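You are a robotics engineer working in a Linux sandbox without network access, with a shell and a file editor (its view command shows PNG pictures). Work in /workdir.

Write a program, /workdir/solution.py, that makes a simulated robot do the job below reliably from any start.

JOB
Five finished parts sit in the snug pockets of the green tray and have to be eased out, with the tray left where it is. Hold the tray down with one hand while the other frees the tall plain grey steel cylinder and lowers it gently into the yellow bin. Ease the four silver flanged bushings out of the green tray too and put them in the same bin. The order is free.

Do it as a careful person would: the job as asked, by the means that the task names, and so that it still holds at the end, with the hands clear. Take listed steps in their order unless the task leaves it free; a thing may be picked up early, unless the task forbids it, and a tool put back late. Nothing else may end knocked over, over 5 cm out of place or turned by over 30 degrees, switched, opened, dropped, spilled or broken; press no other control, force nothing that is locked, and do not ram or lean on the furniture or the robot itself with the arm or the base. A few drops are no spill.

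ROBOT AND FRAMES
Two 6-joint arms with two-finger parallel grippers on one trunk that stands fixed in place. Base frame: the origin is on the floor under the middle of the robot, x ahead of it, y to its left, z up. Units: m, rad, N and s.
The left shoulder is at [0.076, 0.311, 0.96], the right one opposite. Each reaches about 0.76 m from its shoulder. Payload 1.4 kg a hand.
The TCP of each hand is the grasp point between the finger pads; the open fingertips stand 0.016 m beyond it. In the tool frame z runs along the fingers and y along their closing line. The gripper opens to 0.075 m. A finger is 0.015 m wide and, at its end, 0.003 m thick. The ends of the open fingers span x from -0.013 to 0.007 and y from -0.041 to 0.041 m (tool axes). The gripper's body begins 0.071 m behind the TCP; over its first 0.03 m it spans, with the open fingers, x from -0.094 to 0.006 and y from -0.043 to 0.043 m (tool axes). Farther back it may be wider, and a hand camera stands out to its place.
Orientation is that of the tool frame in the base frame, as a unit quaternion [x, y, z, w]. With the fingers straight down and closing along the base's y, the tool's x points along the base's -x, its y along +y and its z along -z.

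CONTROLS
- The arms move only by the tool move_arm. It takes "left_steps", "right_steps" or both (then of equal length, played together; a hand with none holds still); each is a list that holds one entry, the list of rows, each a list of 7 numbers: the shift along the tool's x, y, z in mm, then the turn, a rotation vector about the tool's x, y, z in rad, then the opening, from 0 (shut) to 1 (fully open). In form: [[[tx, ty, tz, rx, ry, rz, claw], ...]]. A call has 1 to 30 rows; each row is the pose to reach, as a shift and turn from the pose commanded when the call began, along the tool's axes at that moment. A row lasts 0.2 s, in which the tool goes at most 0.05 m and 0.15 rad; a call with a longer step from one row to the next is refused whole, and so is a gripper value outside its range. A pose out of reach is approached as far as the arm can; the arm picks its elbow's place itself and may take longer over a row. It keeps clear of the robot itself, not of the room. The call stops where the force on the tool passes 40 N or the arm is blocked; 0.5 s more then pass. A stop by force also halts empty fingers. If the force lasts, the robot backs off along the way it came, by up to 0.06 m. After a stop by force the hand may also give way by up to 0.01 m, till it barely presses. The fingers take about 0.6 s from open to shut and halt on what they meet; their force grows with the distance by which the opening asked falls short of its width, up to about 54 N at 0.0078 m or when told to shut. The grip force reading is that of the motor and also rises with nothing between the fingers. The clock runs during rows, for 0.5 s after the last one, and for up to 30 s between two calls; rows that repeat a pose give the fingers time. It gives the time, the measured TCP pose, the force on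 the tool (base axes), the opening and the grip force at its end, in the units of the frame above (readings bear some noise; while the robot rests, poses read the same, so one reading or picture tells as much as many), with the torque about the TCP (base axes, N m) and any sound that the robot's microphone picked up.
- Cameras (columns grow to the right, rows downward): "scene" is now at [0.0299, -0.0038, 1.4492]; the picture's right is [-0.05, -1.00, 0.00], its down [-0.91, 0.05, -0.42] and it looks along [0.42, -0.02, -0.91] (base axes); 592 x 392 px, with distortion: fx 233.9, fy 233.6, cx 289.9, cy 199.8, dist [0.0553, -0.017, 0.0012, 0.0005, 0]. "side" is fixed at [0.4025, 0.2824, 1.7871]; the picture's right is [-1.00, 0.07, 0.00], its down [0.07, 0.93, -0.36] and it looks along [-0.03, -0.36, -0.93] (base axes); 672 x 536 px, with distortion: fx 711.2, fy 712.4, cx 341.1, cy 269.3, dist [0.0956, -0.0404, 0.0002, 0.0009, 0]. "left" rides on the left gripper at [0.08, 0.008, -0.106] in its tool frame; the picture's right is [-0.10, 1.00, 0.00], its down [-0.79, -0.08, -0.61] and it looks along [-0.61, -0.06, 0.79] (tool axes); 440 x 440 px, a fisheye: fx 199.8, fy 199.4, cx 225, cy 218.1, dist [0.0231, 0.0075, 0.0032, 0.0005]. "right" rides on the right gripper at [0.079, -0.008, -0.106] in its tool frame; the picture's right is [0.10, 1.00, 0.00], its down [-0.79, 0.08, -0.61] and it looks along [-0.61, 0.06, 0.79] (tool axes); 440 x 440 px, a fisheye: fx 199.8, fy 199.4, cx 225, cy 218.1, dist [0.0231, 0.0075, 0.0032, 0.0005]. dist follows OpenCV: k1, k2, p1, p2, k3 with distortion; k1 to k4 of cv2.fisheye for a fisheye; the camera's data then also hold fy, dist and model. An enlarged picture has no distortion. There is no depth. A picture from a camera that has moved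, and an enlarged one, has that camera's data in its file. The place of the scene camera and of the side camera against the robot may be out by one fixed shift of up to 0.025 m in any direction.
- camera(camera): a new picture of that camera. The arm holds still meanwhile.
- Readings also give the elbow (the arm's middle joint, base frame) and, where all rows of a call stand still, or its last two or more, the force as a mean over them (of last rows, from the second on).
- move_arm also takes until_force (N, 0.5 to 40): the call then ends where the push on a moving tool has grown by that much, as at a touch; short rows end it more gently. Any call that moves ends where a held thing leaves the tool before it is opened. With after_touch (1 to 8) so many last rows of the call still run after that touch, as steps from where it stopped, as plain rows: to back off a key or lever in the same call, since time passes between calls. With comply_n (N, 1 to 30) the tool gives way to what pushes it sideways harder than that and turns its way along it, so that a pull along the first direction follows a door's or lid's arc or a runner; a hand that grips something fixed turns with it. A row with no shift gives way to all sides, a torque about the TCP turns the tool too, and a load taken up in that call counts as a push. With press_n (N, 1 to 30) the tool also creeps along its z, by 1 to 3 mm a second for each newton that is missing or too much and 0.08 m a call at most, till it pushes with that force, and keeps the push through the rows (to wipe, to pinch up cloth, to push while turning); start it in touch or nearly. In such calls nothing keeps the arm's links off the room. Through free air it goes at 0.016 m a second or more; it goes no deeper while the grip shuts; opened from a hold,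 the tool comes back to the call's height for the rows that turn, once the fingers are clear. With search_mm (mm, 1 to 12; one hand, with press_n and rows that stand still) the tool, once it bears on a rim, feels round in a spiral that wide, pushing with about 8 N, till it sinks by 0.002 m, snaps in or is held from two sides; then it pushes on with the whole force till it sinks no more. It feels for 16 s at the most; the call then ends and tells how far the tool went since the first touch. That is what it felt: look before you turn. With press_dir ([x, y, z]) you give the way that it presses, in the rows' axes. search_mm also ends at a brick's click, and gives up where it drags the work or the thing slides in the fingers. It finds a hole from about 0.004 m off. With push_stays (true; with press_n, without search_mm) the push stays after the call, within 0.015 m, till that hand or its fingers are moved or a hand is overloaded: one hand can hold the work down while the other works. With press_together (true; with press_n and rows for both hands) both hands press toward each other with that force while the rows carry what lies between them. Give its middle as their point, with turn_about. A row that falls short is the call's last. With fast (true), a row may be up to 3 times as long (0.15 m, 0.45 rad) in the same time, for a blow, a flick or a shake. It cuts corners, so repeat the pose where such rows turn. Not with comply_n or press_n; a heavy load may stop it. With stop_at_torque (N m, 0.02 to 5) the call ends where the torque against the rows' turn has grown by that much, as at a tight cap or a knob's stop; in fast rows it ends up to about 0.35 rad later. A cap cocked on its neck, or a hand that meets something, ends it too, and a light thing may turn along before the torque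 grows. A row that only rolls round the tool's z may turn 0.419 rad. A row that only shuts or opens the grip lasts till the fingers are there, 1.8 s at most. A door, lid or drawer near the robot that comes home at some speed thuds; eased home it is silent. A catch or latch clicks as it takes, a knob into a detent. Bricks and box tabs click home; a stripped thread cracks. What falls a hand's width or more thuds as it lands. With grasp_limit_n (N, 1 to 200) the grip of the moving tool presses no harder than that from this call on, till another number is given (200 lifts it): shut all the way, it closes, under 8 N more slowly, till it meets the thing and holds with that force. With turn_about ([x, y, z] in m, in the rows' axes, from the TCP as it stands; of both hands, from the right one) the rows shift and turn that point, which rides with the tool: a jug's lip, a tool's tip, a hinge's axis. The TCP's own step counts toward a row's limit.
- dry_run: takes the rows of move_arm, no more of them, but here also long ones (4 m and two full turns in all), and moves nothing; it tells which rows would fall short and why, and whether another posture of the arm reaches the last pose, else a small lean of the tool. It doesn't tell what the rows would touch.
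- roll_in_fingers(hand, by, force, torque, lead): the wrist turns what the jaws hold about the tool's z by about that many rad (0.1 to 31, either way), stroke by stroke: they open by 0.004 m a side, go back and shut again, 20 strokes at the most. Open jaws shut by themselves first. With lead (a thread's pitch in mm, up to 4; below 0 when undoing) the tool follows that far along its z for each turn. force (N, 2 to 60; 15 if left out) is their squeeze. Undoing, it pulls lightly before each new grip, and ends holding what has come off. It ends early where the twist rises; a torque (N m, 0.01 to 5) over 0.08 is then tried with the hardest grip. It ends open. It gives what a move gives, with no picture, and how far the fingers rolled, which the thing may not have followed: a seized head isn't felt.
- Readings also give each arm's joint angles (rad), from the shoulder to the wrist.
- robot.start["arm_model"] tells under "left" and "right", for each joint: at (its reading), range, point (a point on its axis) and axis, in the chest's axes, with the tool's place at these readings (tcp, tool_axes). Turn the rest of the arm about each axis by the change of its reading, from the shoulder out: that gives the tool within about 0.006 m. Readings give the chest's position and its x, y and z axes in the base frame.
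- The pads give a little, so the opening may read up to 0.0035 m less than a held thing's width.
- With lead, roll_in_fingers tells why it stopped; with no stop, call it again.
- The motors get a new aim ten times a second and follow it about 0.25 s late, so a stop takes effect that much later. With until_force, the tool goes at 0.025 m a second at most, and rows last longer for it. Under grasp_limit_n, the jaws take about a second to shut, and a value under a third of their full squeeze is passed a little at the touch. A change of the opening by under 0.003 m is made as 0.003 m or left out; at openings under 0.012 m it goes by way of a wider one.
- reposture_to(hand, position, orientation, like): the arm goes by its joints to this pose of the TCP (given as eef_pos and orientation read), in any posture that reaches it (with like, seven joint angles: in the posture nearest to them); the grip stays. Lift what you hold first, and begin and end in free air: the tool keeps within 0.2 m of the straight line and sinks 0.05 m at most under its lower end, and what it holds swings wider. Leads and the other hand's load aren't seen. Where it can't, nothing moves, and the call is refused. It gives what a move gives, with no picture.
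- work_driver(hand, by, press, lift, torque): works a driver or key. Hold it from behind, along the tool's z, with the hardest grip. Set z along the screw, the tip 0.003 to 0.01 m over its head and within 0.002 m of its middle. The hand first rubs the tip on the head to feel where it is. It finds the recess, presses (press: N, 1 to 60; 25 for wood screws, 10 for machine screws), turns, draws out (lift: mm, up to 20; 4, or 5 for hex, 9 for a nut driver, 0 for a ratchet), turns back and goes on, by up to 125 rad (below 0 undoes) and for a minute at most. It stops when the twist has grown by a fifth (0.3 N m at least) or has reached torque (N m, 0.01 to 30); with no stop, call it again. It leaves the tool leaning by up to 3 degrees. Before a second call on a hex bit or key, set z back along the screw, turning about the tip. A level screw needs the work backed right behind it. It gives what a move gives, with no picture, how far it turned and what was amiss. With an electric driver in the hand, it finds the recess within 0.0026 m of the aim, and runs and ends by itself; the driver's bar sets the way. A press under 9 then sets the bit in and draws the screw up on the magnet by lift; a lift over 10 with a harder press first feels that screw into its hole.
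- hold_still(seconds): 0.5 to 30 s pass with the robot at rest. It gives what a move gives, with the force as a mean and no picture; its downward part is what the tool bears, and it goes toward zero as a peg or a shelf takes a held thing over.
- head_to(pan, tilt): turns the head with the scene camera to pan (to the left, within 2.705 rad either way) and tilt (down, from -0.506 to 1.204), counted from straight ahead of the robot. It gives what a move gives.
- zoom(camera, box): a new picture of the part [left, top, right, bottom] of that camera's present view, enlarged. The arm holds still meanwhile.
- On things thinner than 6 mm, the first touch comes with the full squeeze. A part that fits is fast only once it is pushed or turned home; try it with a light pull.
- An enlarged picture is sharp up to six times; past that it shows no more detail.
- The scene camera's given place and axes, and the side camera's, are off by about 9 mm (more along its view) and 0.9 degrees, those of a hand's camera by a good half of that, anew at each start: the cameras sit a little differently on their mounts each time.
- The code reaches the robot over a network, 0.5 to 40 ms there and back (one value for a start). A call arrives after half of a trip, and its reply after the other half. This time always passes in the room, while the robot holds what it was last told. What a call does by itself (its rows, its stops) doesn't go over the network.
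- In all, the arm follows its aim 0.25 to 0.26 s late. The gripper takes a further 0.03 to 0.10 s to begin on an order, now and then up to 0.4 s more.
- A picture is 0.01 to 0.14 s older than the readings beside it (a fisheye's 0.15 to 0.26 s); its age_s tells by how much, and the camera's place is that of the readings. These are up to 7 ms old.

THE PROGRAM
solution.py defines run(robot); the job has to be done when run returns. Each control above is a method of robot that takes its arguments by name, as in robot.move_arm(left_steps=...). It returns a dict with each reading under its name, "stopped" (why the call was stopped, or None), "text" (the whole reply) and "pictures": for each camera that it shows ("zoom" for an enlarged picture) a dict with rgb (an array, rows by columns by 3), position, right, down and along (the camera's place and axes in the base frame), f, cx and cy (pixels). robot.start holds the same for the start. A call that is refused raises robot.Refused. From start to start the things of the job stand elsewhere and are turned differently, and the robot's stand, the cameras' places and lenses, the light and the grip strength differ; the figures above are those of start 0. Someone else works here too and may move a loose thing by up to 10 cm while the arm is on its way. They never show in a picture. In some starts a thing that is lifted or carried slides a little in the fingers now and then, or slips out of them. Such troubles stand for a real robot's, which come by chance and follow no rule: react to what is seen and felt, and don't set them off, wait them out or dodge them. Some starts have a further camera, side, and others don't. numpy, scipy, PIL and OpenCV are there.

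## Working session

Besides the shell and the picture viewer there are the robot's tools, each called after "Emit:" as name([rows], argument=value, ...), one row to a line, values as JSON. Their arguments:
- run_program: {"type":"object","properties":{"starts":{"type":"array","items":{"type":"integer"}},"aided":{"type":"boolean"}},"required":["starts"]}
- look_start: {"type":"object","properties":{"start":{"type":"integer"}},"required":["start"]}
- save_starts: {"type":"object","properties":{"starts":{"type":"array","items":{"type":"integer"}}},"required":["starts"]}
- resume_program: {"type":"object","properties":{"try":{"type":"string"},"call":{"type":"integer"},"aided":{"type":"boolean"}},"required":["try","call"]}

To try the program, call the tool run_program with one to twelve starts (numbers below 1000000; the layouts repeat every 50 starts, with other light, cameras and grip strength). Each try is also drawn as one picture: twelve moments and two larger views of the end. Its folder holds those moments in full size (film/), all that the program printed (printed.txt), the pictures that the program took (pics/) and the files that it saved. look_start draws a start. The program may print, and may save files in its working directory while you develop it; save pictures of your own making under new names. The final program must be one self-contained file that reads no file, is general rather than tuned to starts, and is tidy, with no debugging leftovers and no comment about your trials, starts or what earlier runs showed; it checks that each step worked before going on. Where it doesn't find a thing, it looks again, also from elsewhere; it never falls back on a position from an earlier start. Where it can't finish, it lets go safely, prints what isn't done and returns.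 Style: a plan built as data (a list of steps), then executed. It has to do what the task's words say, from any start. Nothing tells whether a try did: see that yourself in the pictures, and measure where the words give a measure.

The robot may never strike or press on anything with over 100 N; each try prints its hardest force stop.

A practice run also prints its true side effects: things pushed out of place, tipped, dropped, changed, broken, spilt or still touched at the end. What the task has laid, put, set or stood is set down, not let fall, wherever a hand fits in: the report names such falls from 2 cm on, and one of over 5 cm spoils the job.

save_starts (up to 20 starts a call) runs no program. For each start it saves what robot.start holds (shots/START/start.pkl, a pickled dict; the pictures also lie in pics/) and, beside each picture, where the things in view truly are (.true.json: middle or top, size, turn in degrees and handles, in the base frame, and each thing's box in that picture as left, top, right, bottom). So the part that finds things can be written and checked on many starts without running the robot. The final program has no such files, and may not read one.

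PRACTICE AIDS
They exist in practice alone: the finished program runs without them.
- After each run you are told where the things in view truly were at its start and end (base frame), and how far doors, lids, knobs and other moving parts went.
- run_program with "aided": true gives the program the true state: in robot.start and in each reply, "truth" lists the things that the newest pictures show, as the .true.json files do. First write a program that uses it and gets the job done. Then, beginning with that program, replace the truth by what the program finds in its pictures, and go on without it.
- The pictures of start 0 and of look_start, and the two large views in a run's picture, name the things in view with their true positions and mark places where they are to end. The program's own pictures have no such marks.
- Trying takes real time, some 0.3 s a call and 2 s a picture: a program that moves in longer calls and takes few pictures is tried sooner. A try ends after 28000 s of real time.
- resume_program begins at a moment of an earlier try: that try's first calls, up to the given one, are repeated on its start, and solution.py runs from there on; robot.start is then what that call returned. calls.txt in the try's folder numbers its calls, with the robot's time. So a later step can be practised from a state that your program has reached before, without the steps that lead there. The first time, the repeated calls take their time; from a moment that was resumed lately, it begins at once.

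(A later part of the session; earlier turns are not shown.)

```bash
cd /workdir/src; cat p3_belief.py p4_plan.py
```

```text
# ------------------------------------------------------------------ what the robot believes

@dataclass(eq=False)
class Part:
    kind: Kind
    on: str               # "tray", "bin", "bench", or the hand that holds it
    middle: np.ndarray    # in the frame of that, like the axis
    axis: np.ndarray
    seated: bool = True   # it has not left its pocket
    lost: bool = False    # it is not known to be where it last was

    def footing(self):
        """The form in which it rests, and the frame under it."""
        rise = self.axis[2]
        if abs(rise) > 0.64:
            form, up = FLANGE_UP if rise < 0 and self.kind is BUSHING else UPRIGHT[self.kind], self.axis * np.sign(rise)
            return form, frame(self.middle - up * form.height / 2, turn(unit(np.cross(UP, up)) * np.arccos(min(up[2], 1))))
        radius, low, high = self.kind.drums[0]
        up = unit(UP - rise * self.axis)
        axes = np.stack([self.axis, np.cross(up, self.axis), up], -1)
        return LYING[self.kind], frame(self.middle + self.axis * (low + high) / 2 - up * radius, axes)


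class Belief:
    """One Kalman filter over the places of tray, bin and bench and the errors of arms and head."""

    ARM = [0.015] * 3 + [0.03] * 3 + [0.003] * 3      # joint offsets and a shift
    SPREAD = {"left": ARM, "right": ARM, "scene": [0.018] * 3 + [0.015] * 3,
              "tray": [0.3, 0.3, 1.0], "bin": [0.3, 0.3, 1.0], "bench": [0.005]}

    def __init__(self):
        ends = np.cumsum([len(s) for s in self.SPREAD.values()])
        self.slot = {name: slice(end - len(s), end) for (name, s), end in zip(self.SPREAD.items(), ends)}
        self.state = np.zeros(ends[-1])
        self.moved = set()
        self.cover = np.diag(np.concatenate(list(self.SPREAD.values())) ** 2)

    def of(self, name, state=None):
        return (self.state if state is None else state)[self.slot[name]]

    def thing(self, name, state=None):
        x, y, yaw = (0, 0, 0) if name == "bench" else self.of(name, state)
        return frame([x, y, BENCH_HEIGHT + self.of("bench", state)[0]], turn([0, 0, yaw]))

    def tool(self, hand, q, state=None):
        error = self.of(hand, state)
        return frame(error[6:]) @ chain(hand, q + error[:6])[0]

    def joints(self, hand, pose):
        error = self.of(hand)
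        return angles(hand, frame(-error[6:]) @ pose) - error[:6]

    def balls(self, hand, q, gap):
        error = self.of(hand)
        centres, radii = arm_balls(hand, np.atleast_2d(q) + error[:6], gap)
        return centres + error[6:], radii

    def camera(self, picture, state=None):
        if picture.camera == "scene":
            return picture.pose @ nudge(self.of("scene", state))
        return self.tool(picture.camera, picture.joints, state) @ picture.mount

    def doubt(self, name, spread):
        self.cover[self.slot[name], self.slot[name]] += np.diag(np.square(spread))

    def put(self, name, pose):
        """Forgets where a thing was and starts afresh from this pose."""
        self.of(name)[:] = pose[0, 3], pose[1, 3], np.arctan2(pose[1, 0], pose[0, 0])
        self.doubt(name, self.SPREAD[name])

    def learn(self, picture, name, sighting, gate=np.inf):
        """Takes in a thing's pose in a camera's frame, unless it is more surprising than the gate."""
        def miss(state):
            return offset(sighting.pose, inv(self.camera(picture, state)) @ self.thing(name, state))

        state = self.state
        for _ in range(2):
            here = miss(state)
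            slope = np.array([miss(state + step) - here for step in np.eye(len(state)) * 1e-5]).T / 1e-5
            news = slope @ (state - self.state) - here
            weight = inv(slope @ self.cover @ slope.T + sighting.cover)
            gain = self.cover @ slope.T @ weight
            state = self.state + gain @ news
        if news @ weight @ news > gate:
            return False
        cover = self.cover - gain @ slope @ self.cover
        self.state, self.cover = state, (cover + cover.T) / 2
        return True

    def learn_moved(self, picture, name, sighting):
        """Takes in a sighting of a thing at a new place, provided that it stands on the bench there."""
        state, cover = self.state.copy(), self.cover.copy()
        self.put(name, self.camera(picture) @ sighting.pose)
        if self.learn(picture, name, sighting, gate=40):
            self.moved.add(name)
            return True
        self.state, self.cover = state, cover
        return False


@dataclass
class Arm:
    joints: np.ndarray = None    # as read
    gap: float = FULL_OPENING    # as read
    aim: np.ndarray = None       # the pose last commanded
    opening: float = FULL_OPENING
    mount: np.ndarray = None     # the camera in the tool's frame
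    load: float = 0.0            # downward force on the fingers; below zero while they press
    part: Part = None
    grip: "Stance" = None        # in which it took that part
    stance: "Stance" = None      # where it last came down, till it has risen again


# ------------------------------------------------------------------ choosing poses and ways

class Setback(Exception):
    """A step did not work out."""


# A tool pose for work at a spot, both in the frame of a thing. The hand comes down from rise above
# it, with its fingers that far open; margin is the least by which it clears things and its own limits.
Stance = namedtuple("Stance", "hand thing form rise opening load spot pose tilt cost margin", defaults=[0.0])
TILTS = np.radians([-20, -10, 0, 10, 20, 30, 40, 48, 55])
PRESS = 6.0       # N with which the tray is held down
RELAY_COST, NO_ROOM = 5.0, 12.0
BIN_SPOTS = lattice(np.arange(-2, 3) * 0.0205, np.arange(-5, 6) * 0.0165, [FLOOR])
PLATFORM = block(frame(), (-0.2, -0.47, 0.82), (0.16, 0.47, 0.885), margin=0.008)
LEVER = np.array([0.5, 0.5, 0.35, 0.24, 0.17, 0.08])   # m that the hand goes for a radian of each joint


def cheapest(stances, key):
    best = {}
    for stance in stances:
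        if key(stance) not in best or stance.cost < best[key(stance)].cost:
            best[key(stance)] = stance
    return best


def fields(stances, *names):
    return [np.array([getattr(stance, name) for stance in stances]) for name in names]


def grasp(stance):
    return stance.hand, stance.tilt


def spot_of(stance):
    return tuple(stance.spot)


def crowding(apart, form, neighbour):
    """Cost of two parts resting so far apart; only the flanges of bushings may overlap."""
    overlap = form.radius + neighbour.radius + 0.005 - apart
    return np.where(overlap > 0.0085 * (form is neighbour is UPRIGHT[BUSHING]), NO_ROOM, 300 * overlap.clip(0))


@functools.cache
def packings(count):
    """The sets of spots on which so many bushings fit into the bin, and the crowding of each set."""
    pairs = crowding(cdist(BIN_SPOTS, BIN_SPOTS), UPRIGHT[BUSHING], UPRIGHT[BUSHING])
    sets, costs = np.zeros((1, 0), int), np.zeros(1)
    for _ in range(count):
        costs = costs[:, None] + pairs[sets].sum(1)
        row, more = np.nonzero((costs < NO_ROOM) & (np.arange(len(pairs)) > sets.max(1, initial=-1)[:, None]))
        sets, costs = np.c_[sets[row], more], costs[row, more]
    return sets, costs


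def grip_pose(form, heading, tilt, sideways=0.0):
    """The tool's pose in the frame under a part."""
    axes = turn(vec(np.cos(heading) * sideways, np.sin(heading) * sideways, 0)) @ attitude(heading, tilt)
    return frame(vec(0, 0, form.tips + 0.009 * np.cos(tilt) + 0.008 * np.sin(tilt)) - axes @ PINCH, axes)


def stretch(a, b):
    return np.linspace(a, b, 2 + int(norm((b - a) * LEVER) / 0.01))


def explore(ends, targets, free):
    """Some free trail of joint angles between two ends, by growing a tree from each toward the targets; or None."""
    def grow(tree, target):
        trail = tree[norm(([known[-1] for known in tree] - target) * LEVER, axis=1).argmin()]
        line = stretch(trail[-1], target)
        while len(line) > 1 and not (clear := free(stretch(line[0], line[-1]))).all():
            line = line[:max(1, min(clear.argmin(), len(line)) - 1)]
        tree.append(trail + [line[-1]])
        return np.array_equal(line[-1], target)

    trees = [[[end]] for end in ends]
    for target, (first, second) in itertools.product([ends[0], *targets], (trees, trees[::-1])):
        grow(first, target)
        if grow(second, first[-1][-1]):
            return trees[0][-1] + trees[1][-1][-2::-1]
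    return None


def shortest(nodes, lengths, free):
    """The corners of the shortest free way from the first node to the second."""
    @functools.cache
    def passable(a, b):
        return free(stretch(nodes[a], nodes[b])).all()

    while (onward := dijkstra(lengths, indices=1, return_predecessors=True)[1])[0] >= 0:
        trail = [0]
        while trail[-1] != 1:
            trail.append(onward[trail[-1]])
        blocked = [(a, b) for a, b in itertools.pairwise(trail) if not passable(a, b)]
        if not blocked:
            return nodes[trail[1:]]
        for a, b in blocked:
            lengths[a, b] = lengths[b, a] = 0
    raise Setback("every way is blocked")


class Planner:
    """Finds stances and ways that the arms reach without touching anything."""

    def __init__(self, belief, arms, parts):
        self.belief, self.arms, self.parts = belief, arms, parts
        self.fences, self.shunned, self.dice = [PLATFORM], [], np.random.default_rng(0)
        self.bench_spots = np.zeros((0, 3))

    def support(self, name):
        return self.belief.tool(name, self.arms[name].joints) if name in SIDE else self.belief.thing(name)

    def place(self, part):
        """A part's middle and axis in the room."""
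        return carry(self.support(part.on), part.middle), self.support(part.on)[:3, :3] @ part.axis

    def transfer(self, part, on):
        middle, axis = self.place(part)
        part.on, part.middle, part.axis = on, carry(inv(self.support(on)), middle), axis @ self.support(on)[:3, :3]

    def lay(self, part, middle, axis):
        """Notes where in the room a part has been found."""
        part.on, part.middle, part.axis, part.lost = "bench", carry(inv(self.support("bench")), middle), axis, False
        for name, half in (("tray", TRAY / 2 + 0.01), ("bin", BIN / 2)):
            if (np.abs(carry(inv(self.support(name)), middle)) < half)[:2].all():
                self.transfer(part, name)

    def envelopes(self, part, margin=0.0):
        """Upright cylinders round the drums of a part."""
        middle, axis = self.place(part)
        level, upright = norm(axis[:2]), abs(axis[2])
        for radius, low, high in part.kind.drums:
            length = (high - low) / 2
            half = UP * (length * upright + radius * level)
            yield block(frame(middle + axis * (low + length)), -half, half, margin + 0.003,
                        min(radius + length * level, math.hypot(radius, length)))

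    def fence_off_background(self):
        """Keeps the arms out of the unsurveyed room behind the tray."""
        tray = self.belief.thing("tray")
        behind = -np.sign(carry(inv(tray), np.zeros(3))[1])
        toward_bin = np.sign((inv(tray) @ self.belief.thing("bin"))[0, 3])
        self.fences = [PLATFORM, block(tray, (-0.6 * toward_bin, 0.17 * behind, 0), (0.03 * toward_bin, 0.6 * behind, 1))]

    def solids(self, without=None, margin=0.0, walls=True):
        tray, box = self.belief.thing("tray"), self.belief.thing("bin")
        out = [block(self.belief.thing("bench"), (-2, -2, -1), (2, 2, 0))] + self.fences
        x, y, z = TRAY * [0.5, 0.5, 1]
        if walls:
            out += [block(tray, (i * PITCH - WALL / 2, -y, 0), (i * PITCH + WALL / 2, y, z), margin) for i in range(-2, 3)]
            out += [block(tray, (-x, i * PITCH - WALL / 2, 0), (x, i * PITCH + WALL / 2, z), margin) for i in range(-1, 2)]
        out += [block(box, low, high) for low, high in BIN_WALLS]
        resting = [part for part in self.parts if part is not without and part.on not in SIDE]
        return out + [solid for part in resting for solid in self.envelopes(part, margin)]

    def room(self, hand, q, gap, solids, laden=False, other=False):
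        """Clearance of each row of joint angles from each solid and, last, from the other arm."""
        centres, radii = self.belief.balls(hand, q, gap)
        radii = radii + 0.006 * (radii > 0.011)
        part = self.arms[hand].part
        if laden and part:
            form = UPRIGHT[part.kind]
            centres = np.concatenate([centres, carry(self.belief.tool(hand, np.atleast_2d(q)), [part.middle])], 1)
            radii = np.r_[radii, math.hypot(form.radius, form.height / 2)]
        gaps = [(distance(solid, centres) - radii).min(1) for solid in solids]
        if other:
            partner = self.arms[OTHER[hand]]
            gaps.append(self.apart(centres, radii, *self.belief.balls(OTHER[hand], partner.joints, partner.gap)))
        return np.array(gaps).T

    @staticmethod
    def apart(centres, radii, other_centres, other_radii):
        between = cdist(centres.reshape(-1, 3), other_centres.reshape(-1, 3)) - np.tile(other_radii, len(other_centres))
        return (between.min(1).reshape(centres.shape[:2]) - radii).min(1) - 0.006

    def descent(self, stance):
        """Joint angles from above a stance down to it."""
        pose = self.belief.thing(stance.thing) @ stance.pose
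        return np.array([self.belief.joints(stance.hand, raised(pose, height))
                         for height in np.linspace(stance.rise, 0, 2 + int(stance.rise / 0.06))])

    def rank(self, batch, solids):
        """The stances of a batch (a Stance of arrays) that the hand can come down to, best first."""
        q = self.descent(batch)
        play = np.minimum(q - JOINT_LOW, JOINT_HIGH - q).min(0)
        costs = batch.cost + np.exp(-play.clip(0) / 0.15).sum(1) + 0.3 * q[-1, :, 4] ** 2 + 0.1 * q[-1, :, 5] ** 2
        margins = (play * [0.1, 0.1, 0.04, 0.1, 0.1, 0.1]).min(1)
        keep = np.flatnonzero(margins > -0.002)
        room = np.full((len(keep), 1), np.inf)
        for level in q[::-1]:
            room = np.minimum(room, self.room(batch.hand, level[keep], batch.opening, solids))
            keep, room = keep[room.min(1) > -0.002], room[room.min(1) > -0.002]
        lead = batch.load * compliance(batch.hand, q[-1, keep])[1]
        costs = costs[keep] + np.exp(-room / 0.006).sum(1) + 8 * (lead / MOST_LEAD) ** 6
        margins = np.min([margins[keep], room.min(1), (MOST_LEAD - lead) / 2], axis=0)
        poses = batch.pose[keep]
        if batch.thing != "bin":
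            to_bin = inv(self.belief.thing("bin")) @ self.belief.thing(batch.thing)
            for height in (0.025, batch.rise):
                eyes = (to_bin @ raised(poses, height) @ self.arms[batch.hand].mount)[:, :3, 3]
                costs += hits_bin(eyes, carry(to_bin, batch.spot[keep]), beyond=False)
        for failed in self.shunned:
            if (failed.hand, failed.thing) == (batch.hand, batch.thing):
                costs += 3 * (norm((poses - failed.pose)[:, :3] * [1, 1, 1, 15], axis=(1, 2)) < 0.5)
        return [Stance(*batch[:6], batch.spot[keep[i]], poses[i], batch.tilt[keep[i]], costs[i], margins[i])
                for i in np.argsort(costs)]

    def bearing(self, hand, thing, spots):
        """Heading from the arm's base to each spot, in the thing's frame."""
        away = spots - carry(inv(self.belief.thing(thing)), arm_base(hand))
        return np.arctan2(away[..., 1], away[..., 0])

    def grips(self, hand, part, form, thing, feet):
        """Stances in which a hand grips a part that rests on one of these frames of the tray or the bench."""
        if form.lying:
            index, heading, tilt, sideways = lattice(range(len(feet)), [0, np.pi], TILTS, np.linspace(-0.6, 0.6, 7)).T
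        else:
            index, heading, tilt, sideways = lattice(range(len(feet)), np.radians(range(-110, 111, 10)), TILTS, [0]).T
        feet = feet[index.astype(int)]
        spots = feet[:, :3, 3]
        poses = feet @ grip_pose(form, heading + (0 if form.lying else self.bearing(hand, thing, spots)), tilt, sideways)
        costs = 1.5 * np.arccos(-poses[:, 2, 2].clip(-1, 1)) ** 2 + 5 * poses[:, 2, 1] ** 2
        opening = FULL_OPENING if thing == "bench" else form.opening + 0.008 * (not part.seated)
        return self.rank(Stance(hand, thing, form, 0.065, opening, part.kind.weight, spots, poses, tilt, costs), self.solids(part))

    def bin_crowding(self, form):
        return sum((crowding(norm((BIN_SPOTS - part.middle)[:, :2], axis=1), form, part.footing()[0])
                    for part in self.parts if part.on == "bin"), np.zeros(len(BIN_SPOTS)))

    def bin_stances(self, hand, kind, form):
        """Stances over the free spots of the bin's floor and over its bushings, some of them leaning sideways."""
        spots = BIN_SPOTS[self.bin_crowding(form) < NO_ROOM]
        alike = [part.middle for part in self.parts if part.on == "bin" and part.footing()[0] is form is UPRIGHT[BUSHING]]
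        spots = np.vstack([spots, *(m + UP * form.height / 2 for m in alike if (norm(alike - m, axis=1) < 0.035).sum() == 1)])
        leans = [0] if form is UPRIGHT[CYLINDER] else [-0.36, -0.18, 0, 0.18, 0.36]
        index, heading, tilt, sideways = lattice(range(len(spots)), np.radians(range(0, 360, 15)), TILTS, leans).T
        spots = spots[index.astype(int)]
        poses = frame(spots + vec(0, 0, 0.02 * np.abs(sideways))) @ grip_pose(form, heading, tilt, sideways)
        return self.rank(Stance(hand, "bin", form, BIN[2] + 0.02, form.opening, kind.weight, spots, poses, tilt, 0), self.solids())

    def touchdowns(self, stances, tilt):
        """The best of these stances, shifted so that a part gripped at this tilt settles on the spot when let go."""
        form = stances[0].form
        spots, poses, costs = fields(stances, "spot", "pose", "cost")
        feet = poses @ inv(grip_pose(form, 0, tilt))
        up = feet[:, :3, 2]
        lean = np.arcsin(np.abs(feet[:, 2, 0])) if form.lying else np.arccos(up[:, 2].clip(-1, 1))
        foot = spots + form.radius * (unit(up * [1, 1, 0]) * (1 - np.cos(lean))[:, None] + vec(0, 0, np.sin(lean)))
        head = carry(self.belief.thing("bin"), foot + 0.7 * form.height * up)
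        solids = self.solids()
        fits = (lean < form.lean) & (np.min([distance(solid, head) for solid in solids], axis=0) > 0.52 * form.width)
        extra = 6 * (lean / form.lean) ** 2
        best = np.flatnonzero(fits)[np.argsort((costs + extra)[fits])[:150]]
        poses = frame(foot - feet[:, :3, 3]) @ poses
        return self.rank(stances[0]._replace(spot=spots[best], pose=poses[best], tilt=tilt + 0 * best, cost=extra[best]), solids)

    def awkwardness(self, hand, part, tilts):
        """How ill these tilts suit the grips that a hand has on a part."""
        form, foot = part.footing()
        options = {grip.tilt for grip in self.grips(hand, part, form, part.on, foot[None]) if grip.margin > 0}
        return (12 * (tilts[:, None] - list(options)) ** 2).min(1, initial=RELAY_COST + 2)

    def packing_costs(self, form, waiting):
        """For each spot of the bin, how crowded it is and how much a part there hinders those that wait."""
        later = UPRIGHT[BUSHING]
        columns = [block(self.belief.thing("bin"), spot, spot + UP * form.height, 0.005, form.width / 2) for spot in BIN_SPOTS]
        costs = np.full((len(BIN_SPOTS),) * 2, NO_ROOM)
        for hand in SIDE:
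            stances = [s for s in self.bin_stances(hand, BUSHING, later) if s.margin > 0.002]
            if stances and waiting:
                spots, poses, tilts, own = fields(stances, "spot", "pose", "tilt", "cost")
                room = self.room(hand, self.belief.joints(hand, self.belief.thing("bin") @ poses), later.opening, columns)
                own = own + 12 * poses[:, 2, 1] ** 2 + np.mean([self.awkwardness(hand, part, tilts) for part in waiting], 0)
                np.minimum.at(costs, cdist(spots, BIN_SPOTS).argmin(1), own[:, None] + NO_ROOM * (room < 0))
        costs += self.bin_crowding(later)[:, None] + crowding(cdist(BIN_SPOTS, BIN_SPOTS), form, later)
        sets, among = packings(len(waiting))
        totals = np.array([(column[sets].sum(1) + among).min() for column in costs.clip(max=NO_ROOM).T])
        return dict(zip(map(tuple, BIN_SPOTS), totals - totals.min() + self.bin_crowding(form)))

    def bin_goals(self, part, form):
        """Stances in the bin for each hand and tilt of grip."""
        def packed(stances):
            return [s._replace(cost=s.cost + packing.get(spot_of(s), NO_ROOM)) for s in stances]

        packing = self.packing_costs(form, [p for p in self.parts if p is not part and p.on != "bin"])
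        goals = []
        for hand in SIDE:
            stances = packed(self.bin_stances(hand, part.kind, form))
            goals += [goal for tilt in TILTS if stances for goal in packed(self.touchdowns(stances, tilt))]
        return goals

    def bench_stances(self, part, form):
        """Stances of both hands over the free spots of the bench and the crossings of the tray's walls."""
        def clear(spots, solids):
            gaps = [distance(solid, carry(bench, spots)) for solid in solids]
            return spots[np.min(gaps, axis=0, initial=1) + np.zeros(len(spots)) > form.radius + 0.018]

        bench = self.belief.thing("bench")
        spots = clear(self.bench_spots, [block(self.belief.thing(name), -size / 2, size / 2) for name, size in (("tray", TRAY), ("bin", BIN))])
        if not form.lying:
            spots = np.vstack([spots, carry(inv(bench) @ self.belief.thing("tray"), lattice([-PITCH, 0, PITCH], [0], TRAY[2:]))])
        spots = clear(spots, [solid for p in self.parts if p.on in ("bench", "tray") and p is not part for solid in self.envelopes(p)])
        turns = turn(vec(0, 0, np.radians(range(0, 180 if form.lying else 1, 30))))
        return [s for hand in SIDE for s in self.grips(hand, part, form, "bench", frame(spots[:, None], turns).reshape(-1, 4, 4))]

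    def destinations(self, part, form, margin):
        """For each hand and tilt of grip, where to take the part: to the bin, or first to the bench."""
        in_bin, on_bench = self.bin_goals(part, form), self.bench_stances(part, form)
        sure = cheapest([s for s in in_bin if s.margin > margin + 0.003], grasp)
        onward = cheapest([s._replace(cost=s.cost + sure[grasp(s)].cost) for s in on_bench
                           if s.margin > margin + 0.005 and grasp(s) in sure], spot_of)
        relays = [s._replace(cost=s.cost + onward[spot_of(s)].cost + RELAY_COST + 3 * (s.spot[2] > FLOOR))
                  for s in on_bench if spot_of(s) in onward]
        return cheapest([s for s in in_bin + relays if s.margin > margin], grasp)

    def holds(self, hand):
        """Stances in which the shut fingers stand in an empty pocket or, at arm's length, lie on its near wall."""
        taken = [part.middle[:2] for part in self.parts if part.on == "tray"]
        spots = POCKETS[cdist(POCKETS[:, :2], taken).min(1) > 0.04]
        index, heading, tilt, roll = lattice(range(len(spots)), np.radians(range(-70, 71, 10)),
                                             np.radians([0, 15, 25, 35, 45, 52, 58, 65]), np.radians([-90, -50, 0, 50, 90])).T
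        spots = spots[index.astype(int)]
        heading = heading + self.bearing(hand, "tray", spots)
        axes, ahead = attitude(heading, tilt, roll), vec(np.cos(heading), np.sin(heading), 0)
        on_floor = spots + 0.006 * ahead * np.tan(tilt)[:, None]
        on_wall = spots - 0.018 * ahead / np.abs(ahead).max(1, keepdims=True) + UP * (TRAY[2] - FLOOR - 0.004)
        holds = []
        for tips, extra, walls in ((on_floor, 0, True), (on_wall, np.where(tilt > 0.85, 3, np.inf), False)):
            batch = Stance(hand, "tray", None, 0.06, 0.0, PRESS, spots, frame(tips - axes @ FINGERTIP, axes), tilt, 1.5 * tilt ** 2 + extra)
            holds += [s for s in self.rank(batch, self.solids(margin=0.005, walls=walls)) if s.margin > 0 and s.cost < np.inf]
        if holds and self.arms[hand].load < 0:
            holds.append(self.arms[hand].stance._replace(cost=min(hold.cost for hold in holds) - 1.5))
        return holds

    def hold_beside(self, grip, holds):
        """The best of these holds that leaves room for the gripping hand, or None."""
        hand = OTHER[grip.hand]
        q = self.belief.joints(hand, self.belief.thing("tray") @ np.array([hold.pose for hold in holds]))
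        room = self.apart(*self.belief.balls(hand, q, 0.0), *self.belief.balls(grip.hand, self.descent(grip), 0.06)) - 0.012
        costs = np.where(room > 0, [hold.cost for hold in holds] + 2 * np.exp(-np.abs(room) / 0.012), np.inf)
        return holds[costs.argmin()]._replace(cost=costs.min()) if np.isfinite(costs.min()) else None

    def route(self, part):
        """The best hold on the tray (None for a part on the bench), grip and destination; None if there is no way."""
        form, foot = part.footing()
        goals = self.destinations(part, form, 0.0)
        options = []
        for hand in SIDE:
            grips = [g for g in self.grips(hand, part, form, part.on, foot[None]) if g.margin > 0 and grasp(g) in goals]
            grips.sort(key=lambda g: g.cost + goals[grasp(g)].cost)
            holds = self.holds(OTHER[hand]) if grips and part.on == "tray" else []
            least = min((hold.cost for hold in holds), default=0)
            for grip in grips:
                goal = goals[grasp(grip)]
                if any(option[0] < grip.cost + goal.cost + least for option in options):
                    break
                hold = self.hold_beside(grip, holds) if holds else None
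                if hold or part.on != "tray":
                    options.append((grip.cost + goal.cost + (hold.cost if hold else 0), hold, grip, goal))
        return min(options, key=lambda option: option[0])[1:] if options else None

    def crowded(self, stance):
        """Whether the other arm, as it stands, is in the way of a stance."""
        return self.room(stance.hand, self.descent(stance), stance.opening, [], laden=True, other=True).min() < 0.02

    def viewpoints(self, hand, point, height):
        """Joint angles from which the hand's camera overlooks a point from at least this height, best first."""
        heading, tilt, heights = lattice(np.radians([0, -35, 35]), np.radians([-15, 0, 15, 30, 45]), height + np.arange(3) * 0.05).T
        axes = attitude(heading + self.bearing(hand, "bench", point), tilt)
        spots = np.tile(point * [1, 1, 0], (len(tilt), 1))
        poses = frame(spots - axes[:, :, 2] * (heights / np.cos(tilt))[:, None], axes)
        solids = [solid if solid is PLATFORM else solid._replace(margin=0.03) for solid in self.solids()]
        stances = self.rank(Stance(hand, "bench", None, 0.0, FULL_OPENING, 0.0, spots, poses, tilt, tilt + 5 * heights), solids)
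        return [self.descent(s)[0] for s in stances if s.margin > 0 and not self.crowded(s)]

    def low_near_bin(self, hand, q):
        """Whether the arm would be where the bin could stand if someone shifted it."""
        zone = block(self.belief.thing("bin"), BIN * [-0.5, -0.5, 0], BIN * [0.5, 0.5, 0.98], rounding=0.11)
        return self.room(hand, q, self.arms[hand].gap, [zone], laden=True)[:, 0] < 0

    def way(self, hand, goal):
        """Corners of a short way through free air to these joint angles."""
        def free(q):
            needed = np.minimum(margin, (end_room - 0.003 + 0.12 * cdist(q * LEVER, ends * LEVER)[..., None]).min(1))
            return (self.room(hand, q, arm.gap, solids, laden=True, other=True) > needed).all(1)

        arm, solids, dice = self.arms[hand], self.solids(), self.dice
        ends = np.array([arm.joints, goal])
        end_room = self.room(hand, ends, arm.gap, solids, laden=True, other=True)
        near = dice.choice(ends, 500)
        shifts = dice.random((500, 1)) * (dice.normal(0.1 * UP, 0.08, (500, 3)) - 0.15 * vec(np.cos(near[:, 0]), np.sin(near[:, 0]), 0))
        targets = angles(hand, frame(shifts) @ chain(hand, near)[0]) + dice.random((500, 1)) ** 2 * dice.normal(0, 0.5, (500, 6))
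        for margin in (0.03, 0.02, 0.008):
            if trail := explore(ends, targets.clip(JOINT_LOW, JOINT_HIGH), free):
                along = np.vstack([stretch(a, b) for a, b in itertools.pairwise(trail)])
                above = angles(hand, raised(chain(hand, ends)[0][:, None], np.array([0.04, 0.08, 0.12])))
                q = np.vstack([along[::8], dice.choice(along, 40) + dice.normal(0, 0.15, (40, 6)), targets[:30], *above])
                nodes = np.vstack([ends, *trail[1:-1], q[in_range(q) & free(q)]])
                low = self.low_near_bin(hand, nodes)
                return shortest(nodes, cdist(nodes * LEVER, nodes * LEVER) * (1 + 2 * (low | low[:, None])) + 0.04, free)
        raise Setback(f"the {hand} arm finds no free way")
```

```bash
cd /workdir/src; head -c 28000 p5_work.py
```

```text
# ------------------------------------------------------------------ moving and looking

BRISK, STEADY, GENTLE, EASING = 0.035, 0.012, 0.004, 0.0025   # m a row
FINGER_BOX = [115, 125, 335, 345]                             # the fingers in a hand's picture
HEAD_POSES = [(-0.05, 1.05), (0.4, 1.1), (-0.5, 1.05), (0.0, 0.8)]


def rest_pose(hand, wide=False):
    side = SIDE[hand]
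    return frame([0.07, 0.53 * side, 1.03] if wide else [0.2, 0.46 * side, 1.02], attitude((1.5 if wide else 0.8) * side, 0))


def square(middle, half):
    return middle + lattice([-half, half], [-half, half], [0.03])


def travel_length(a, b):
    step = offset(a, b)
    return max(norm(step[:3]), 0.3 * norm(step[3:]), 1e-6)


class Body:
    """Drives the arms and takes pictures, and keeps the belief up to date."""

    def __init__(self, robot):
        self.robot, self.belief, self.parts = robot, Belief(), []
        self.arms = {hand: Arm() for hand in SIDE}
        self.planner = Planner(self.belief, self.arms, self.parts)
        self.overview, self.attempted, self.astray = None, None, False
        self.note(robot.start)
        for hand, arm in self.arms.items():
            arm.aim = chain(hand, arm.joints)[0]
            arm.mount = inv(arm.aim) @ Picture(hand, robot.start["pictures"][hand]).pose

    def note(self, reply):
        for hand, arm in self.arms.items():
            if f"{hand}_eef_pos" in reply:
                axes = Rotation.from_quat(reply[f"{hand}_orientation"]).as_matrix()
                arm.joints, arm.gap = angles(hand, frame(reply[f"{hand}_eef_pos"], axes)), reply[f"{hand}_finger_gap"]

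    def call(self, control, **arguments):
        try:
            reply = getattr(self.robot, control)(**arguments)
        except self.robot.Refused as refusal:
            raise Setback(f"{control} was refused: {refusal}") from refusal
        self.note(reply)
        return reply

    def tool(self, hand):
        return self.belief.tool(hand, self.arms[hand].joints)

    def reposture(self, hand, pose):
        """Commands a pose outright, after which the rows of move_arm count from it."""
        self.call("reposture_to", hand=hand, position=pose[:3, 3].tolist(),
                  orientation=Rotation.from_matrix(pose[:3, :3]).as_quat().tolist())
        self.arms[hand].aim = pose

    def command(self, hand, poses):
        """Plays commanded poses, one a row, and checks that the arm got there with what it held."""
        arm = self.arms[hand]
        rows = [[*(offset(arm.aim, pose) * [1000, 1000, 1000, 1, 1, 1]).tolist(), arm.opening / FULL_OPENING] for pose in poses]
        reply = self.call("move_arm", **{f"{hand}_steps": [rows]})
        arm.aim, part = poses[-1], arm.part
        trouble = reply["stopped"] or next((key for key in reply if "out of reach" in key), None)
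        if part and arm.gap < 0.01:
            self.planner.transfer(part, "bench")
            part.lost, arm.part, self.attempted = True, None, None
        if trouble or part is not arm.part:
            arm.load = part.kind.weight if arm.part else 0.0
            self.settle()
            raise Setback(f"the {hand} arm stopped short: {trouble}" if part is arm.part
                          else f"the {part.kind.name} slipped out of the {hand} hand")

    def settle(self):
        """After a stop, which resets what both arms were told, tells them to stay where they are."""
        for hand, arm in self.arms.items():
            arm.aim = chain(hand, arm.joints)[0]
            with contextlib.suppress(Setback):
                self.reposture(hand, chain(hand, resting_aim(hand, arm.joints, max(arm.load, 0.0)))[0])

    def drive(self, hand, corners, paces):
        """Moves through joint angles, leading the soft joints by what load and friction take away."""
        arm = self.arms[hand]
        track = [arm.joints]
        for corner, pace in zip(corners, np.broadcast_to(paces, len(corners))):
            line = chain(hand, np.linspace(track[-1], corner, 9))[0]
            rows = math.ceil(8 * max(itertools.starmap(travel_length, itertools.pairwise(line))) / pace)
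            share = np.r_[0.3, 0.65, np.ones(rows), 0.65, 0.3] if pace > STEADY else np.ones(rows)
            track += list(track[-1] + (corner - track[-1]) * (share.cumsum() / share.sum())[:, None])
        self.belief.doubt(hand, np.array([0.004] * 3 + [0.012] * 3 + [0.002] * 3) * min(1.0, 0.15 + norm(track[-1] - track[0])))
        track, direction = np.array(track[1:]), np.clip(np.diff(track, axis=0) / 0.0006, -1, 1)
        sag = arm.load * compliance(hand, track)[0]
        aims = track - sag + friction(sag) * direction
        for rows in np.array_split(range(len(track)), math.ceil(len(track) / 21)):
            onset = min(8, math.ceil(travel_length(arm.aim, chain(hand, aims[rows[0]])[0]) / max(pace, 0.014)))
            q = np.vstack([np.linspace(angles(hand, arm.aim), aims[rows[0]], onset + 1)[1:-1], aims[rows], aims[rows[-1]],
                           resting_aim(hand, track[rows[-1]], arm.load)])
            q[:, 2] = q[:, 2].clip(BEND + 0.15)
            self.command(hand, chain(hand, q)[0])

    def slide(self, hand, pose, pace, first=np.inf):
        """Moves the tool along a straight line to its true pose, gathering pace from the first."""
        start = self.tool(hand)
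        step = offset(start, pose)
        shares = np.linspace(0, 1, 2 + int(norm(step[:3]) / 0.02))[1:]
        corners = self.belief.joints(hand, np.array([start @ nudge(step * share) for share in shares]))
        self.drive(hand, corners.clip(JOINT_LOW - [0, 0, 0.15, 0.05, 0.1, 0.05], JOINT_HIGH + 0.05),
                   np.minimum(pace, first * 2.0 ** np.arange(len(corners))))

    def travel(self, hand, joints, wary=True):
        """Goes through free air, and looks round before it dips below the bin's rim."""
        arm = self.arms[hand]
        corners = self.planner.way(hand, joints)
        dips = np.flatnonzero(np.diff(1 * self.planner.low_near_bin(hand, np.vstack([arm.joints, corners]))) > 0)
        for number, leg in enumerate(np.split(corners, dips)):
            if number and wary:
                self.watch()
            if len(leg):
                self.drive(hand, leg, BRISK * (0.7 if arm.part else 1))

    def bear(self, hand, load):
        """Takes up this weight where the fingers stand or, below zero, presses straight down."""
        arm = self.arms[hand]
        for arm.load in np.linspace(arm.load, load, 2 + int(abs(load - arm.load) / 4))[1:]:
            self.drive(hand, [arm.joints], GENTLE)

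    def rise(self, hand):
        """Eases a hand straight up from where it came down."""
        arm = self.arms[hand]
        if arm.stance:
            top = (self.belief.thing(arm.stance.thing) @ arm.stance.pose)[2, 3] + arm.stance.rise
            if arm.load < 0:
                self.bear(hand, 0.0)
            self.slide(hand, raised(self.tool(hand), max(0, top - self.tool(hand)[2, 3])), STEADY, first=EASING)
            arm.stance = None

    def park(self, hand):
        self.rise(hand)
        joints = angles(hand, rest_pose(hand))
        if norm(joints - self.arms[hand].joints) > 0.1:
            self.travel(hand, joints, wary=False)

    def clear_hands(self):
        for hand in sorted(SIDE, key=lambda hand: self.arms[hand].load < 0):
            self.park(hand)

    def set_fingers(self, hand, opening, rows=1):
        arm = self.arms[hand]
        if opening != arm.opening:
            arm.opening = opening
            self.command(hand, np.array([arm.aim] * rows))

    def picture(self, camera, box=None):
        reply = self.call("zoom", camera=camera, box=box) if box else self.call("camera", camera=camera)
        picture = Picture(camera, reply["pictures"]["zoom" if box else camera])
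        if camera in self.arms:
            arm = self.arms[camera]
            picture.joints, picture.mount, picture.gap = arm.joints, arm.mount, arm.gap
        cargo = np.zeros((0, 4))
        for part in self.parts:
            if part.on != "bin" and not part.lost:
                (middle, axis), form = self.planner.place(part), UPRIGHT[part.kind]
                cargo = np.vstack([cargo, *(np.r_[middle + axis * form.height * z, form.width * 0.55] for z in (-0.1, 0.25))])
        arms = [self.belief.balls(hand, arm.joints, arm.gap) for hand, arm in self.arms.items()]
        screens = np.vstack([cargo, *(np.c_[centres[0], radii] for centres, radii in arms)])
        screens = carry_balls(inv(self.belief.camera(picture)), screens) + [0, 0, 0, 0.002]
        picture.screens = screens[norm(screens[:, :3], axis=1) > screens[:, 3] + 0.03]
        picture.cargo = carry_balls(inv(self.belief.thing("tray")), cargo)
        return picture

    def close_up(self, picture, points, border=6):
        """An enlarged picture of these points of the room."""
        pixels = picture.pixels(carry(inv(self.belief.camera(picture)), points))
        limit = np.array(picture.rgb.shape[1::-1])
        box = np.r_[(pixels.min(0) - border).clip(0, limit - 20), (pixels.max(0) + border).clip(20, limit)]
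        return self.picture(picture.camera, box.astype(int).tolist())

    def expected(self, picture, name):
        return inv(self.belief.camera(picture)) @ self.belief.thing(name)

    def observe(self, picture, name):
        """Learns from the tray or the bin in a picture; tells whether it was seen."""
        expected = self.expected(picture, name)
        near = [expected] + guesses(picture, name, expected, 0.03, np.radians([-5, 0, 5]), 1)
        sighting = sight(picture, name, near, least=20, share=0.72)
        if sighting and self.belief.learn(picture, name, sighting, gate=60):
            return True
        stance = picture.camera in SIDE and self.arms[picture.camera].stance
        overlooks = not (stance and stance.thing == name)
        far = guesses(picture, name, expected, 0.125, np.radians(range(-40, 41, 8)), 5) if overlooks else []
        sighting = sight(picture, name, near + far)
        return bool(sighting) and (self.belief.learn(picture, name, sighting, gate=60) or
                                   overlooks and sighting.share > 0.75 and self.belief.learn_moved(picture, name, sighting))

    def look(self, camera, *names):
        """Looks for these things; gives the names of those seen, and fails if one has been moved."""
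        if camera == "scene":
            picture = self.close_up(self.overview, np.vstack([square(self.belief.thing(name)[:3, 3], 0.19) for name in names]))
        else:
            picture = self.picture(camera)
        self.belief.moved.clear()
        seen = {name for name in names if self.observe(picture, name)}
        if self.belief.moved:
            raise Setback(f"the {self.belief.moved.pop()} has been moved")
        if "bin" in set(names) - seen and bin_missing(picture, self.expected(picture, "bin")):
            self.astray = True
            raise Setback("the bin is not where it was")
        return seen

    def watch(self):
        """Makes sure, by whichever camera sees them, that tray and bin still stand where they did."""
        any("bin" in self.look(camera, "tray", "bin") for camera in ("scene", "right", "left"))


# ------------------------------------------------------------------ finding the things

class Surveyor(Body):
    def __init__(self, robot):
        super().__init__(robot)
        self.finger_views, self.tray_views = {}, []

    def fold_back(self):
        """Raises the hands from where they stand and parks them, with pictures of the fingers on the way."""
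        for hand, arm in self.arms.items():
            self.drive(hand, [np.where([0, 1, 1, 1, 0, 0], angles(hand, rest_pose(hand)), arm.joints)], BRISK)
            self.finger_views[hand] = [self.picture(hand, FINGER_BOX)]
            self.reposture(hand, rest_pose(hand))
            self.finger_views[hand].append(self.picture(hand, FINGER_BOX))

    def find_from_head(self, name):
        """Searches the whole bench for the tray or the bin; gives an enlarged picture of it, or None."""
        middle = self.expected(self.overview, "bench") @ frame([0.4, 0, 0])
        guess = self.belief.camera(self.overview) @ guesses(self.overview, name, middle, 0.55, np.radians(range(0, 180, 10)), 1)[0]
        view = self.close_up(self.overview, square(guess[:3, 3], 0.18))
        poses = guesses(view, name, inv(self.belief.camera(view)) @ guess, 0.06, np.radians(range(0, 180, 4)), 4)
        sighting = sight(view, name, poses + [pose @ frame(rotation=turn(UP * np.pi)) for pose in poses if name == "bin"])
        if sighting and name == "tray" and (inv(self.expected(view, name)) @ sighting.pose)[0, 0] < 0:
            sighting = sight(view, name, [sighting.pose @ frame(rotation=turn(UP * np.pi))])
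        return view if sighting and self.belief.learn_moved(view, name, sighting) else None

    def find_things(self):
        """Finds tray and bin with the head's camera, turning the head and drawing the arms back if need be."""
        for attempt, (pan, tilt) in enumerate(HEAD_POSES):
            for hand, arm in self.arms.items():
                if attempt == 1 and not arm.part:
                    self.reposture(hand, rest_pose(hand, wide=True))
            self.call("head_to", pan=pan, tilt=tilt)
            self.belief.doubt("scene", [0.005] * 6)
            self.overview = self.picture("scene")
            views = [self.find_from_head(name) for name in ("tray", "bin")]
            if all(views):
                self.tray_views, self.astray = views[:1], False
                self.planner.fence_off_background()
                self.find_bench_spots()
                return
        raise Setback("the tray and the bin are not both in sight")

    def find_bench_spots(self):
        """Bare spots of the bench beside and behind the tray, where a part can wait."""
        tray = self.belief.thing("tray")
        behind = -np.sign(carry(inv(tray), np.zeros(3))[1])
        bin_at = (inv(tray) @ self.belief.thing("bin"))[0, 3]
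        spots = carry(tray, lattice(np.arange(-0.1, abs(bin_at), 0.025) * np.sign(bin_at), np.arange(-0.05, 0.11, 0.025) * behind, [0]))
        patches = carry(inv(self.belief.camera(self.overview)), spots[:, None] + disc(0.045))
        self.planner.bench_spots = spots[bare(self.overview, patches)] * [1, 1, 0]

    def overlook(self, hand, name):
        """Takes a hand over the tray or the bin; gives a picture in which it has seen that, or None."""
        arm, views = self.arms[hand], self.finger_views[hand]
        for joints in self.planner.viewpoints(hand, self.belief.thing(name)[:3, 3], 0.2)[:7:3]:
            self.travel(hand, joints)
            if len(views) < 3:
                views.append(self.picture(hand, FINGER_BOX))
                arm.mount = camera_mount(views, arm.mount)
            picture = self.picture(hand)
            if self.observe(picture, name):
                return picture
        return None

    def count_parts(self):
        """Notes what is in which pocket, if the views of the tray so far show all five parts."""
        cylinder, bushings = pocket_contents([(view, self.expected(view, "tray")) for view in self.tray_views])
        if len(bushings) == 4:
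            for kind, pocket in [(CYLINDER, cylinder)] + [(BUSHING, pocket) for pocket in bushings]:
                self.parts.append(Part(kind, "tray", pocket + UP * UPRIGHT[kind].height / 2, UP))

    def inspect(self):
        """Lets each hand look at tray and bin to learn its own errors, and finds the parts."""
        def reach(hand, name="tray"):
            return norm(self.belief.thing(name)[:3, 3] - arm_base(hand))

        for hand in sorted(SIDE, key=reach):
            for name in sorted(LOOKS, key=functools.partial(reach, hand)):
                picture = self.overlook(hand, name)
                if picture and name == "tray" and not self.parts:
                    self.tray_views.append(picture)
                    self.count_parts()
            self.park(hand)
        if not self.parts:
            self.astray = True
            raise Setback("the five parts are not all seen in the tray")

    def hand_views(self, point):
        """Enlarged pictures of a point from each hand that gets over it, with the poses of their cameras."""
        views = []
        for hand in SIDE:
            self.set_fingers(hand, FULL_OPENING)
            for joints in self.planner.viewpoints(hand, point, 0.12)[:1]:
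                self.travel(hand, joints)
                picture = self.picture(hand)
                any(self.observe(picture, name) for name in LOOKS)
                picture = self.close_up(picture, square(point - 0.03 * UP, 0.07))
                views.append((picture, self.belief.camera(picture)))
                self.park(hand)
        return views

    def search_views(self, last):
        """Views of ever more of the bench round a spot, each with the places in it where a part could lie."""
        def places(spot, half):
            return spot + lattice(*[np.arange(-half, half, 0.002)] * 2, [0.025])

        for tile in sorted(lattice(*[[-0.18, 0, 0.18]] * 2, [0]), key=norm):
            picture = self.close_up(self.overview, square(last + tile, 0.14))
            yield (picture, self.belief.camera(picture)), places(last + tile, 0.1)
            if not tile.any():
                for spot in [last, *carry(self.belief.thing("bin"), vec(0, [-0.055, 0.055], 0))]:
                    yield from ((view, places(spot, 0.055)) for view in self.hand_views(spot + 0.025 * UP))

    def locate(self, part):
        """Searches for a part from where it last was, and checks each hunch with the hands' cameras."""
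        self.clear_hands()
        self.watch()
        last = carry(self.belief.thing("bench"), self.planner.place(part)[0] * [1, 1, 0])
        others = [self.planner.place(other)[0] for other in self.parts if other is not part]
        for view, middles in self.search_views(last):
            middles = middles[cdist(middles, others).min(1) > 0.025]
            hunches = [refine_part([view], part.kind, *guess, 0.002 * np.eye(3), 0.2)
                       for guess in part_guesses(view, part.kind, middles, 8)]
            hunches = [hunch for hunch in hunches if norm(hunch.middle - others, axis=1).min() > 0.025]
            best = max(hunches, key=lambda hunch: hunch.score, default=None)
            if not best or best.score < LIKELY:
                continue
            to_bin = inv(self.belief.thing("bin"))
            views = [view] + [(picture, camera) for picture, camera in self.hand_views(best.middle)
                              if not hits_bin((to_bin @ camera)[:3, 3], carry(to_bin, [best.middle]), beyond=False)]
            shifts = np.vstack([0.003 * np.eye(3), 0.01 * unit(best.middle - view[1][:3, 3])])
            best = max((refine_part(views, part.kind, hunch.middle, hunch.axis, shifts, 0.25)
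                        for hunch in hunches if norm(hunch.middle - best.middle) < 0.04), key=lambda hunch: hunch.score)
            if best.score > LIKELY and 0.006 < best.middle[2] - last[2] < 0.08:
                self.planner.lay(part, best.middle, best.axis)
                return
        raise Setback(f"the {part.kind.name} is not to be seen")


# ------------------------------------------------------------------ the steps of the job

class Worker(Surveyor):
    def goal(self, stance, height=0.0):
        return raised(self.belief.thing(stance.thing) @ stance.pose, height)

    def come_down(self, stance, heights):
        """Brings a hand over its stance and lowers it by stages, correcting by sight at each."""
        hand, landmarks = stance.hand, ["bin"] if stance.thing == "bin" else ["tray", "bin"]
        self.attempted = stance
        self.travel(hand, self.belief.joints(hand, self.goal(stance, stance.rise)))
        self.watch()
        if not any(self.look(hand, name) for name in landmarks):
            raise Setback(f"the {hand} hand does not see the {landmarks[0]}")
        self.slide(hand, self.goal(stance, stance.rise), STEADY)
        self.arms[hand].stance = stance
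        self.belief.doubt("tray", np.array([0.0007, 0.0007, 0.005]) * (stance.thing == "tray"))
        for height in heights:
            self.slide(hand, self.goal(stance, height), STEADY)
            any(self.look(hand, name) for name in landmarks)
            if norm((self.tool(hand) - self.goal(stance))[:2, 3]) > 0.002:
                self.slide(hand, self.goal(stance, height), GENTLE)

    def hold_tray(self, stance):
        hand = stance.hand
        self.rise(hand)
        self.set_fingers(hand, 0.0)
        self.come_down(stance, [0.02])
        self.slide(hand, self.goal(stance), GENTLE)
        self.bear(hand, -PRESS)
        if abs(self.tool(hand) - self.goal(stance))[2, 3] > 0.007:
            self.rise(hand)
            raise Setback(f"the {hand} hand does not bear on the tray")

    def pick(self, part, stance):
        hand, arm, form = stance.hand, self.arms[stance.hand], stance.form
        self.rise(hand)
        self.set_fingers(hand, stance.opening)
        self.come_down(stance, [form.height - form.tips + 0.008])
        self.slide(hand, self.goal(stance), GENTLE)
        if norm((self.tool(hand) - self.goal(stance))[:3, 3]) > 0.0015:
            self.slide(hand, self.goal(stance), GENTLE)
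        self.set_fingers(hand, 0.0, rows=3)
        if abs(arm.gap - form.width) > 0.005:
            part.lost = not part.seated
            self.set_fingers(hand, stance.opening, rows=3)
            raise Setback(f"the {hand} hand missed the {part.kind.name}")
        self.planner.transfer(part, hand)
        arm.part, arm.grip, arm.load, part.seated = part, stance, part.kind.weight, False
        self.rise(hand)

    def release(self, stance):
        """Lowers the part in hand till it is felt to rest, lets go and rises."""
        hand, arm, form = stance.hand, self.arms[stance.hand], stance.form
        arm.stance, lags = stance, []
        for height in [0.014, *np.arange(0.004, -0.022, -0.004)]:
            self.slide(hand, self.goal(stance, height), EASING)
            lags.append((self.tool(hand) - self.goal(stance, height))[2, 3])
            if lags[-1] > max(min(lags), 0) + 0.0035:
                break
        else:
            raise Setback(f"the {hand} hand feels nothing under the part")
        self.bear(hand, 0.0)
        part, arm.part = arm.part, None
        self.planner.transfer(part, stance.thing)
        aside = (inv(self.belief.thing(stance.thing)) @ self.tool(hand) - stance.pose)[:3, 3] * [1, 1, 0]
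        part.middle, part.axis = stance.spot + aside + UP * form.height / 2, unit(part.axis * ([1, 1, 0] if form.lying else UP))
        self.set_fingers(hand, form.opening, rows=3)
        self.rise(hand)

    def take_next(self):
        """Picks up the handiest part; from the tray, while the other hand holds that down."""
        def urgency(part):
            return part.seated, part.kind is BUSHING, norm(self.planner.place(part)[0] - self.belief.thing("bin")[:3, 3])

        self.watch()
        for part in sorted((part for part in self.parts if part.on != "bin"), key=urgency):
            if route := self.planner.route(part):
                break
        else:
            for part in self.parts:
                part.lost = not part.seated and part.on != "bin"
            raise Setback("no hand can take a part on toward the bin")
        hold, grip, _ = route
        helper = self.arms[OTHER[grip.hand]]
        if not hold:
            self.park(OTHER[grip.hand])
        elif not (helper.load < 0 and helper.stance.pose is hold.pose):
            self.park(grip.hand)
            self.hold_tray(hold)
        self.pick(part, grip)

    def set_down(self, hand):
        """Puts the part in a hand into the bin, or on the bench if it cannot get there in this grip."""
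        part, grip = self.arms[hand].part, self.arms[hand].grip
        self.watch()
        goal = (self.planner.destinations(part, grip.form, 0.0).get(grasp(grip))
                or self.planner.destinations(part, grip.form, -0.002).get(grasp(grip))
                or cheapest(self.planner.bench_stances(part, grip.form), grasp).get(grasp(grip), grip))
        if goal.thing == "bench" or self.planner.crowded(goal):
            self.park(OTHER[hand])
        self.come_down(goal, [0.08, 0.028] if goal.thing == "bin" else [0.028])
        self.release(goal)

    def deliver(self, count):
        """Works on till so many parts are in the bin."""
        for _ in range(8):
            for part in self.parts:
                if part.on in SIDE:
                    self.set_down(part.on)
                if part.lost:
                    self.locate(part)
            if sum(part.on == "bin" for part in self.parts) >= count:
                return
            self.take_next()
        raise Setback("the part gets no nearer to the bin")

    def recover(self, failures):
        """Renews the hold on the tray and lifts the other hand; if that has not helped, surveys the bench anew."""
        self.planner.shunned += [self.attempted] if self.attempted and not (self.belief.moved or self.astray) else []
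        self.attempted = None
        for hand, arm in sorted(self.arms.items(), key=lambda item: item[1].load):
            if arm.load < 0:
                self.bear(hand, arm.load)
            else:
                self.rise(hand)
        if self.astray or (self.parts and failures % 3 == 0):
            self.clear_hands()
            self.find_things()

    def give_up(self):
        """Puts back what is held and takes the hands clear."""
        for hand, arm in self.arms.items():
            if arm.part:
                with contextlib.suppress(Setback):
                    self.rise(hand)
                    self.travel(hand, self.planner.descent(arm.grip)[0], wary=False)
                    self.release(arm.grip)
        for hand in SIDE:
            with contextlib.suppress(Setback):
                self.park(hand)


Step = namedtuple("Step", "title action arguments")
ATTEMPTS = 8


def make_plan():
    return [Step("fold the arms back", Worker.fold_back, ()),
            Step("find the tray and the bin", Worker.find_things, ()),
            Step("find the parts in the tray", Worker.inspect, ()),
            *[Step(f"put part {n} of 5 into the bin", Worker.deliver, (n,)) for n in range(1, 6)],
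            Step("take the hands clear", Worker.clear_hands, ())]


def carry_out(worker, step):
    """Tries a step till it works; tells whether it did."""
    for failures in range(ATTEMPTS):
        try:
            if failures:
                worker.recover(failures)
            step.action(worker, *step.arguments)
            return True
        except Setback as setback:
            print(f"{step.title}: {setback}")
    return False


def run(robot):
    worker, plan = Worker(robot), make_plan()
    for number, step in enumerate(plan):
        if not carry_out(worker, step):
            worker.give_up()
            print("Not done:", "; ".join(step.title for step in plan[number:]))
            for part in worker.parts:
                if part.on != "bin":
                    print(f"A {part.kind.name} is not in the bin.")
            return
    print("All five parts are in the bin.")
```

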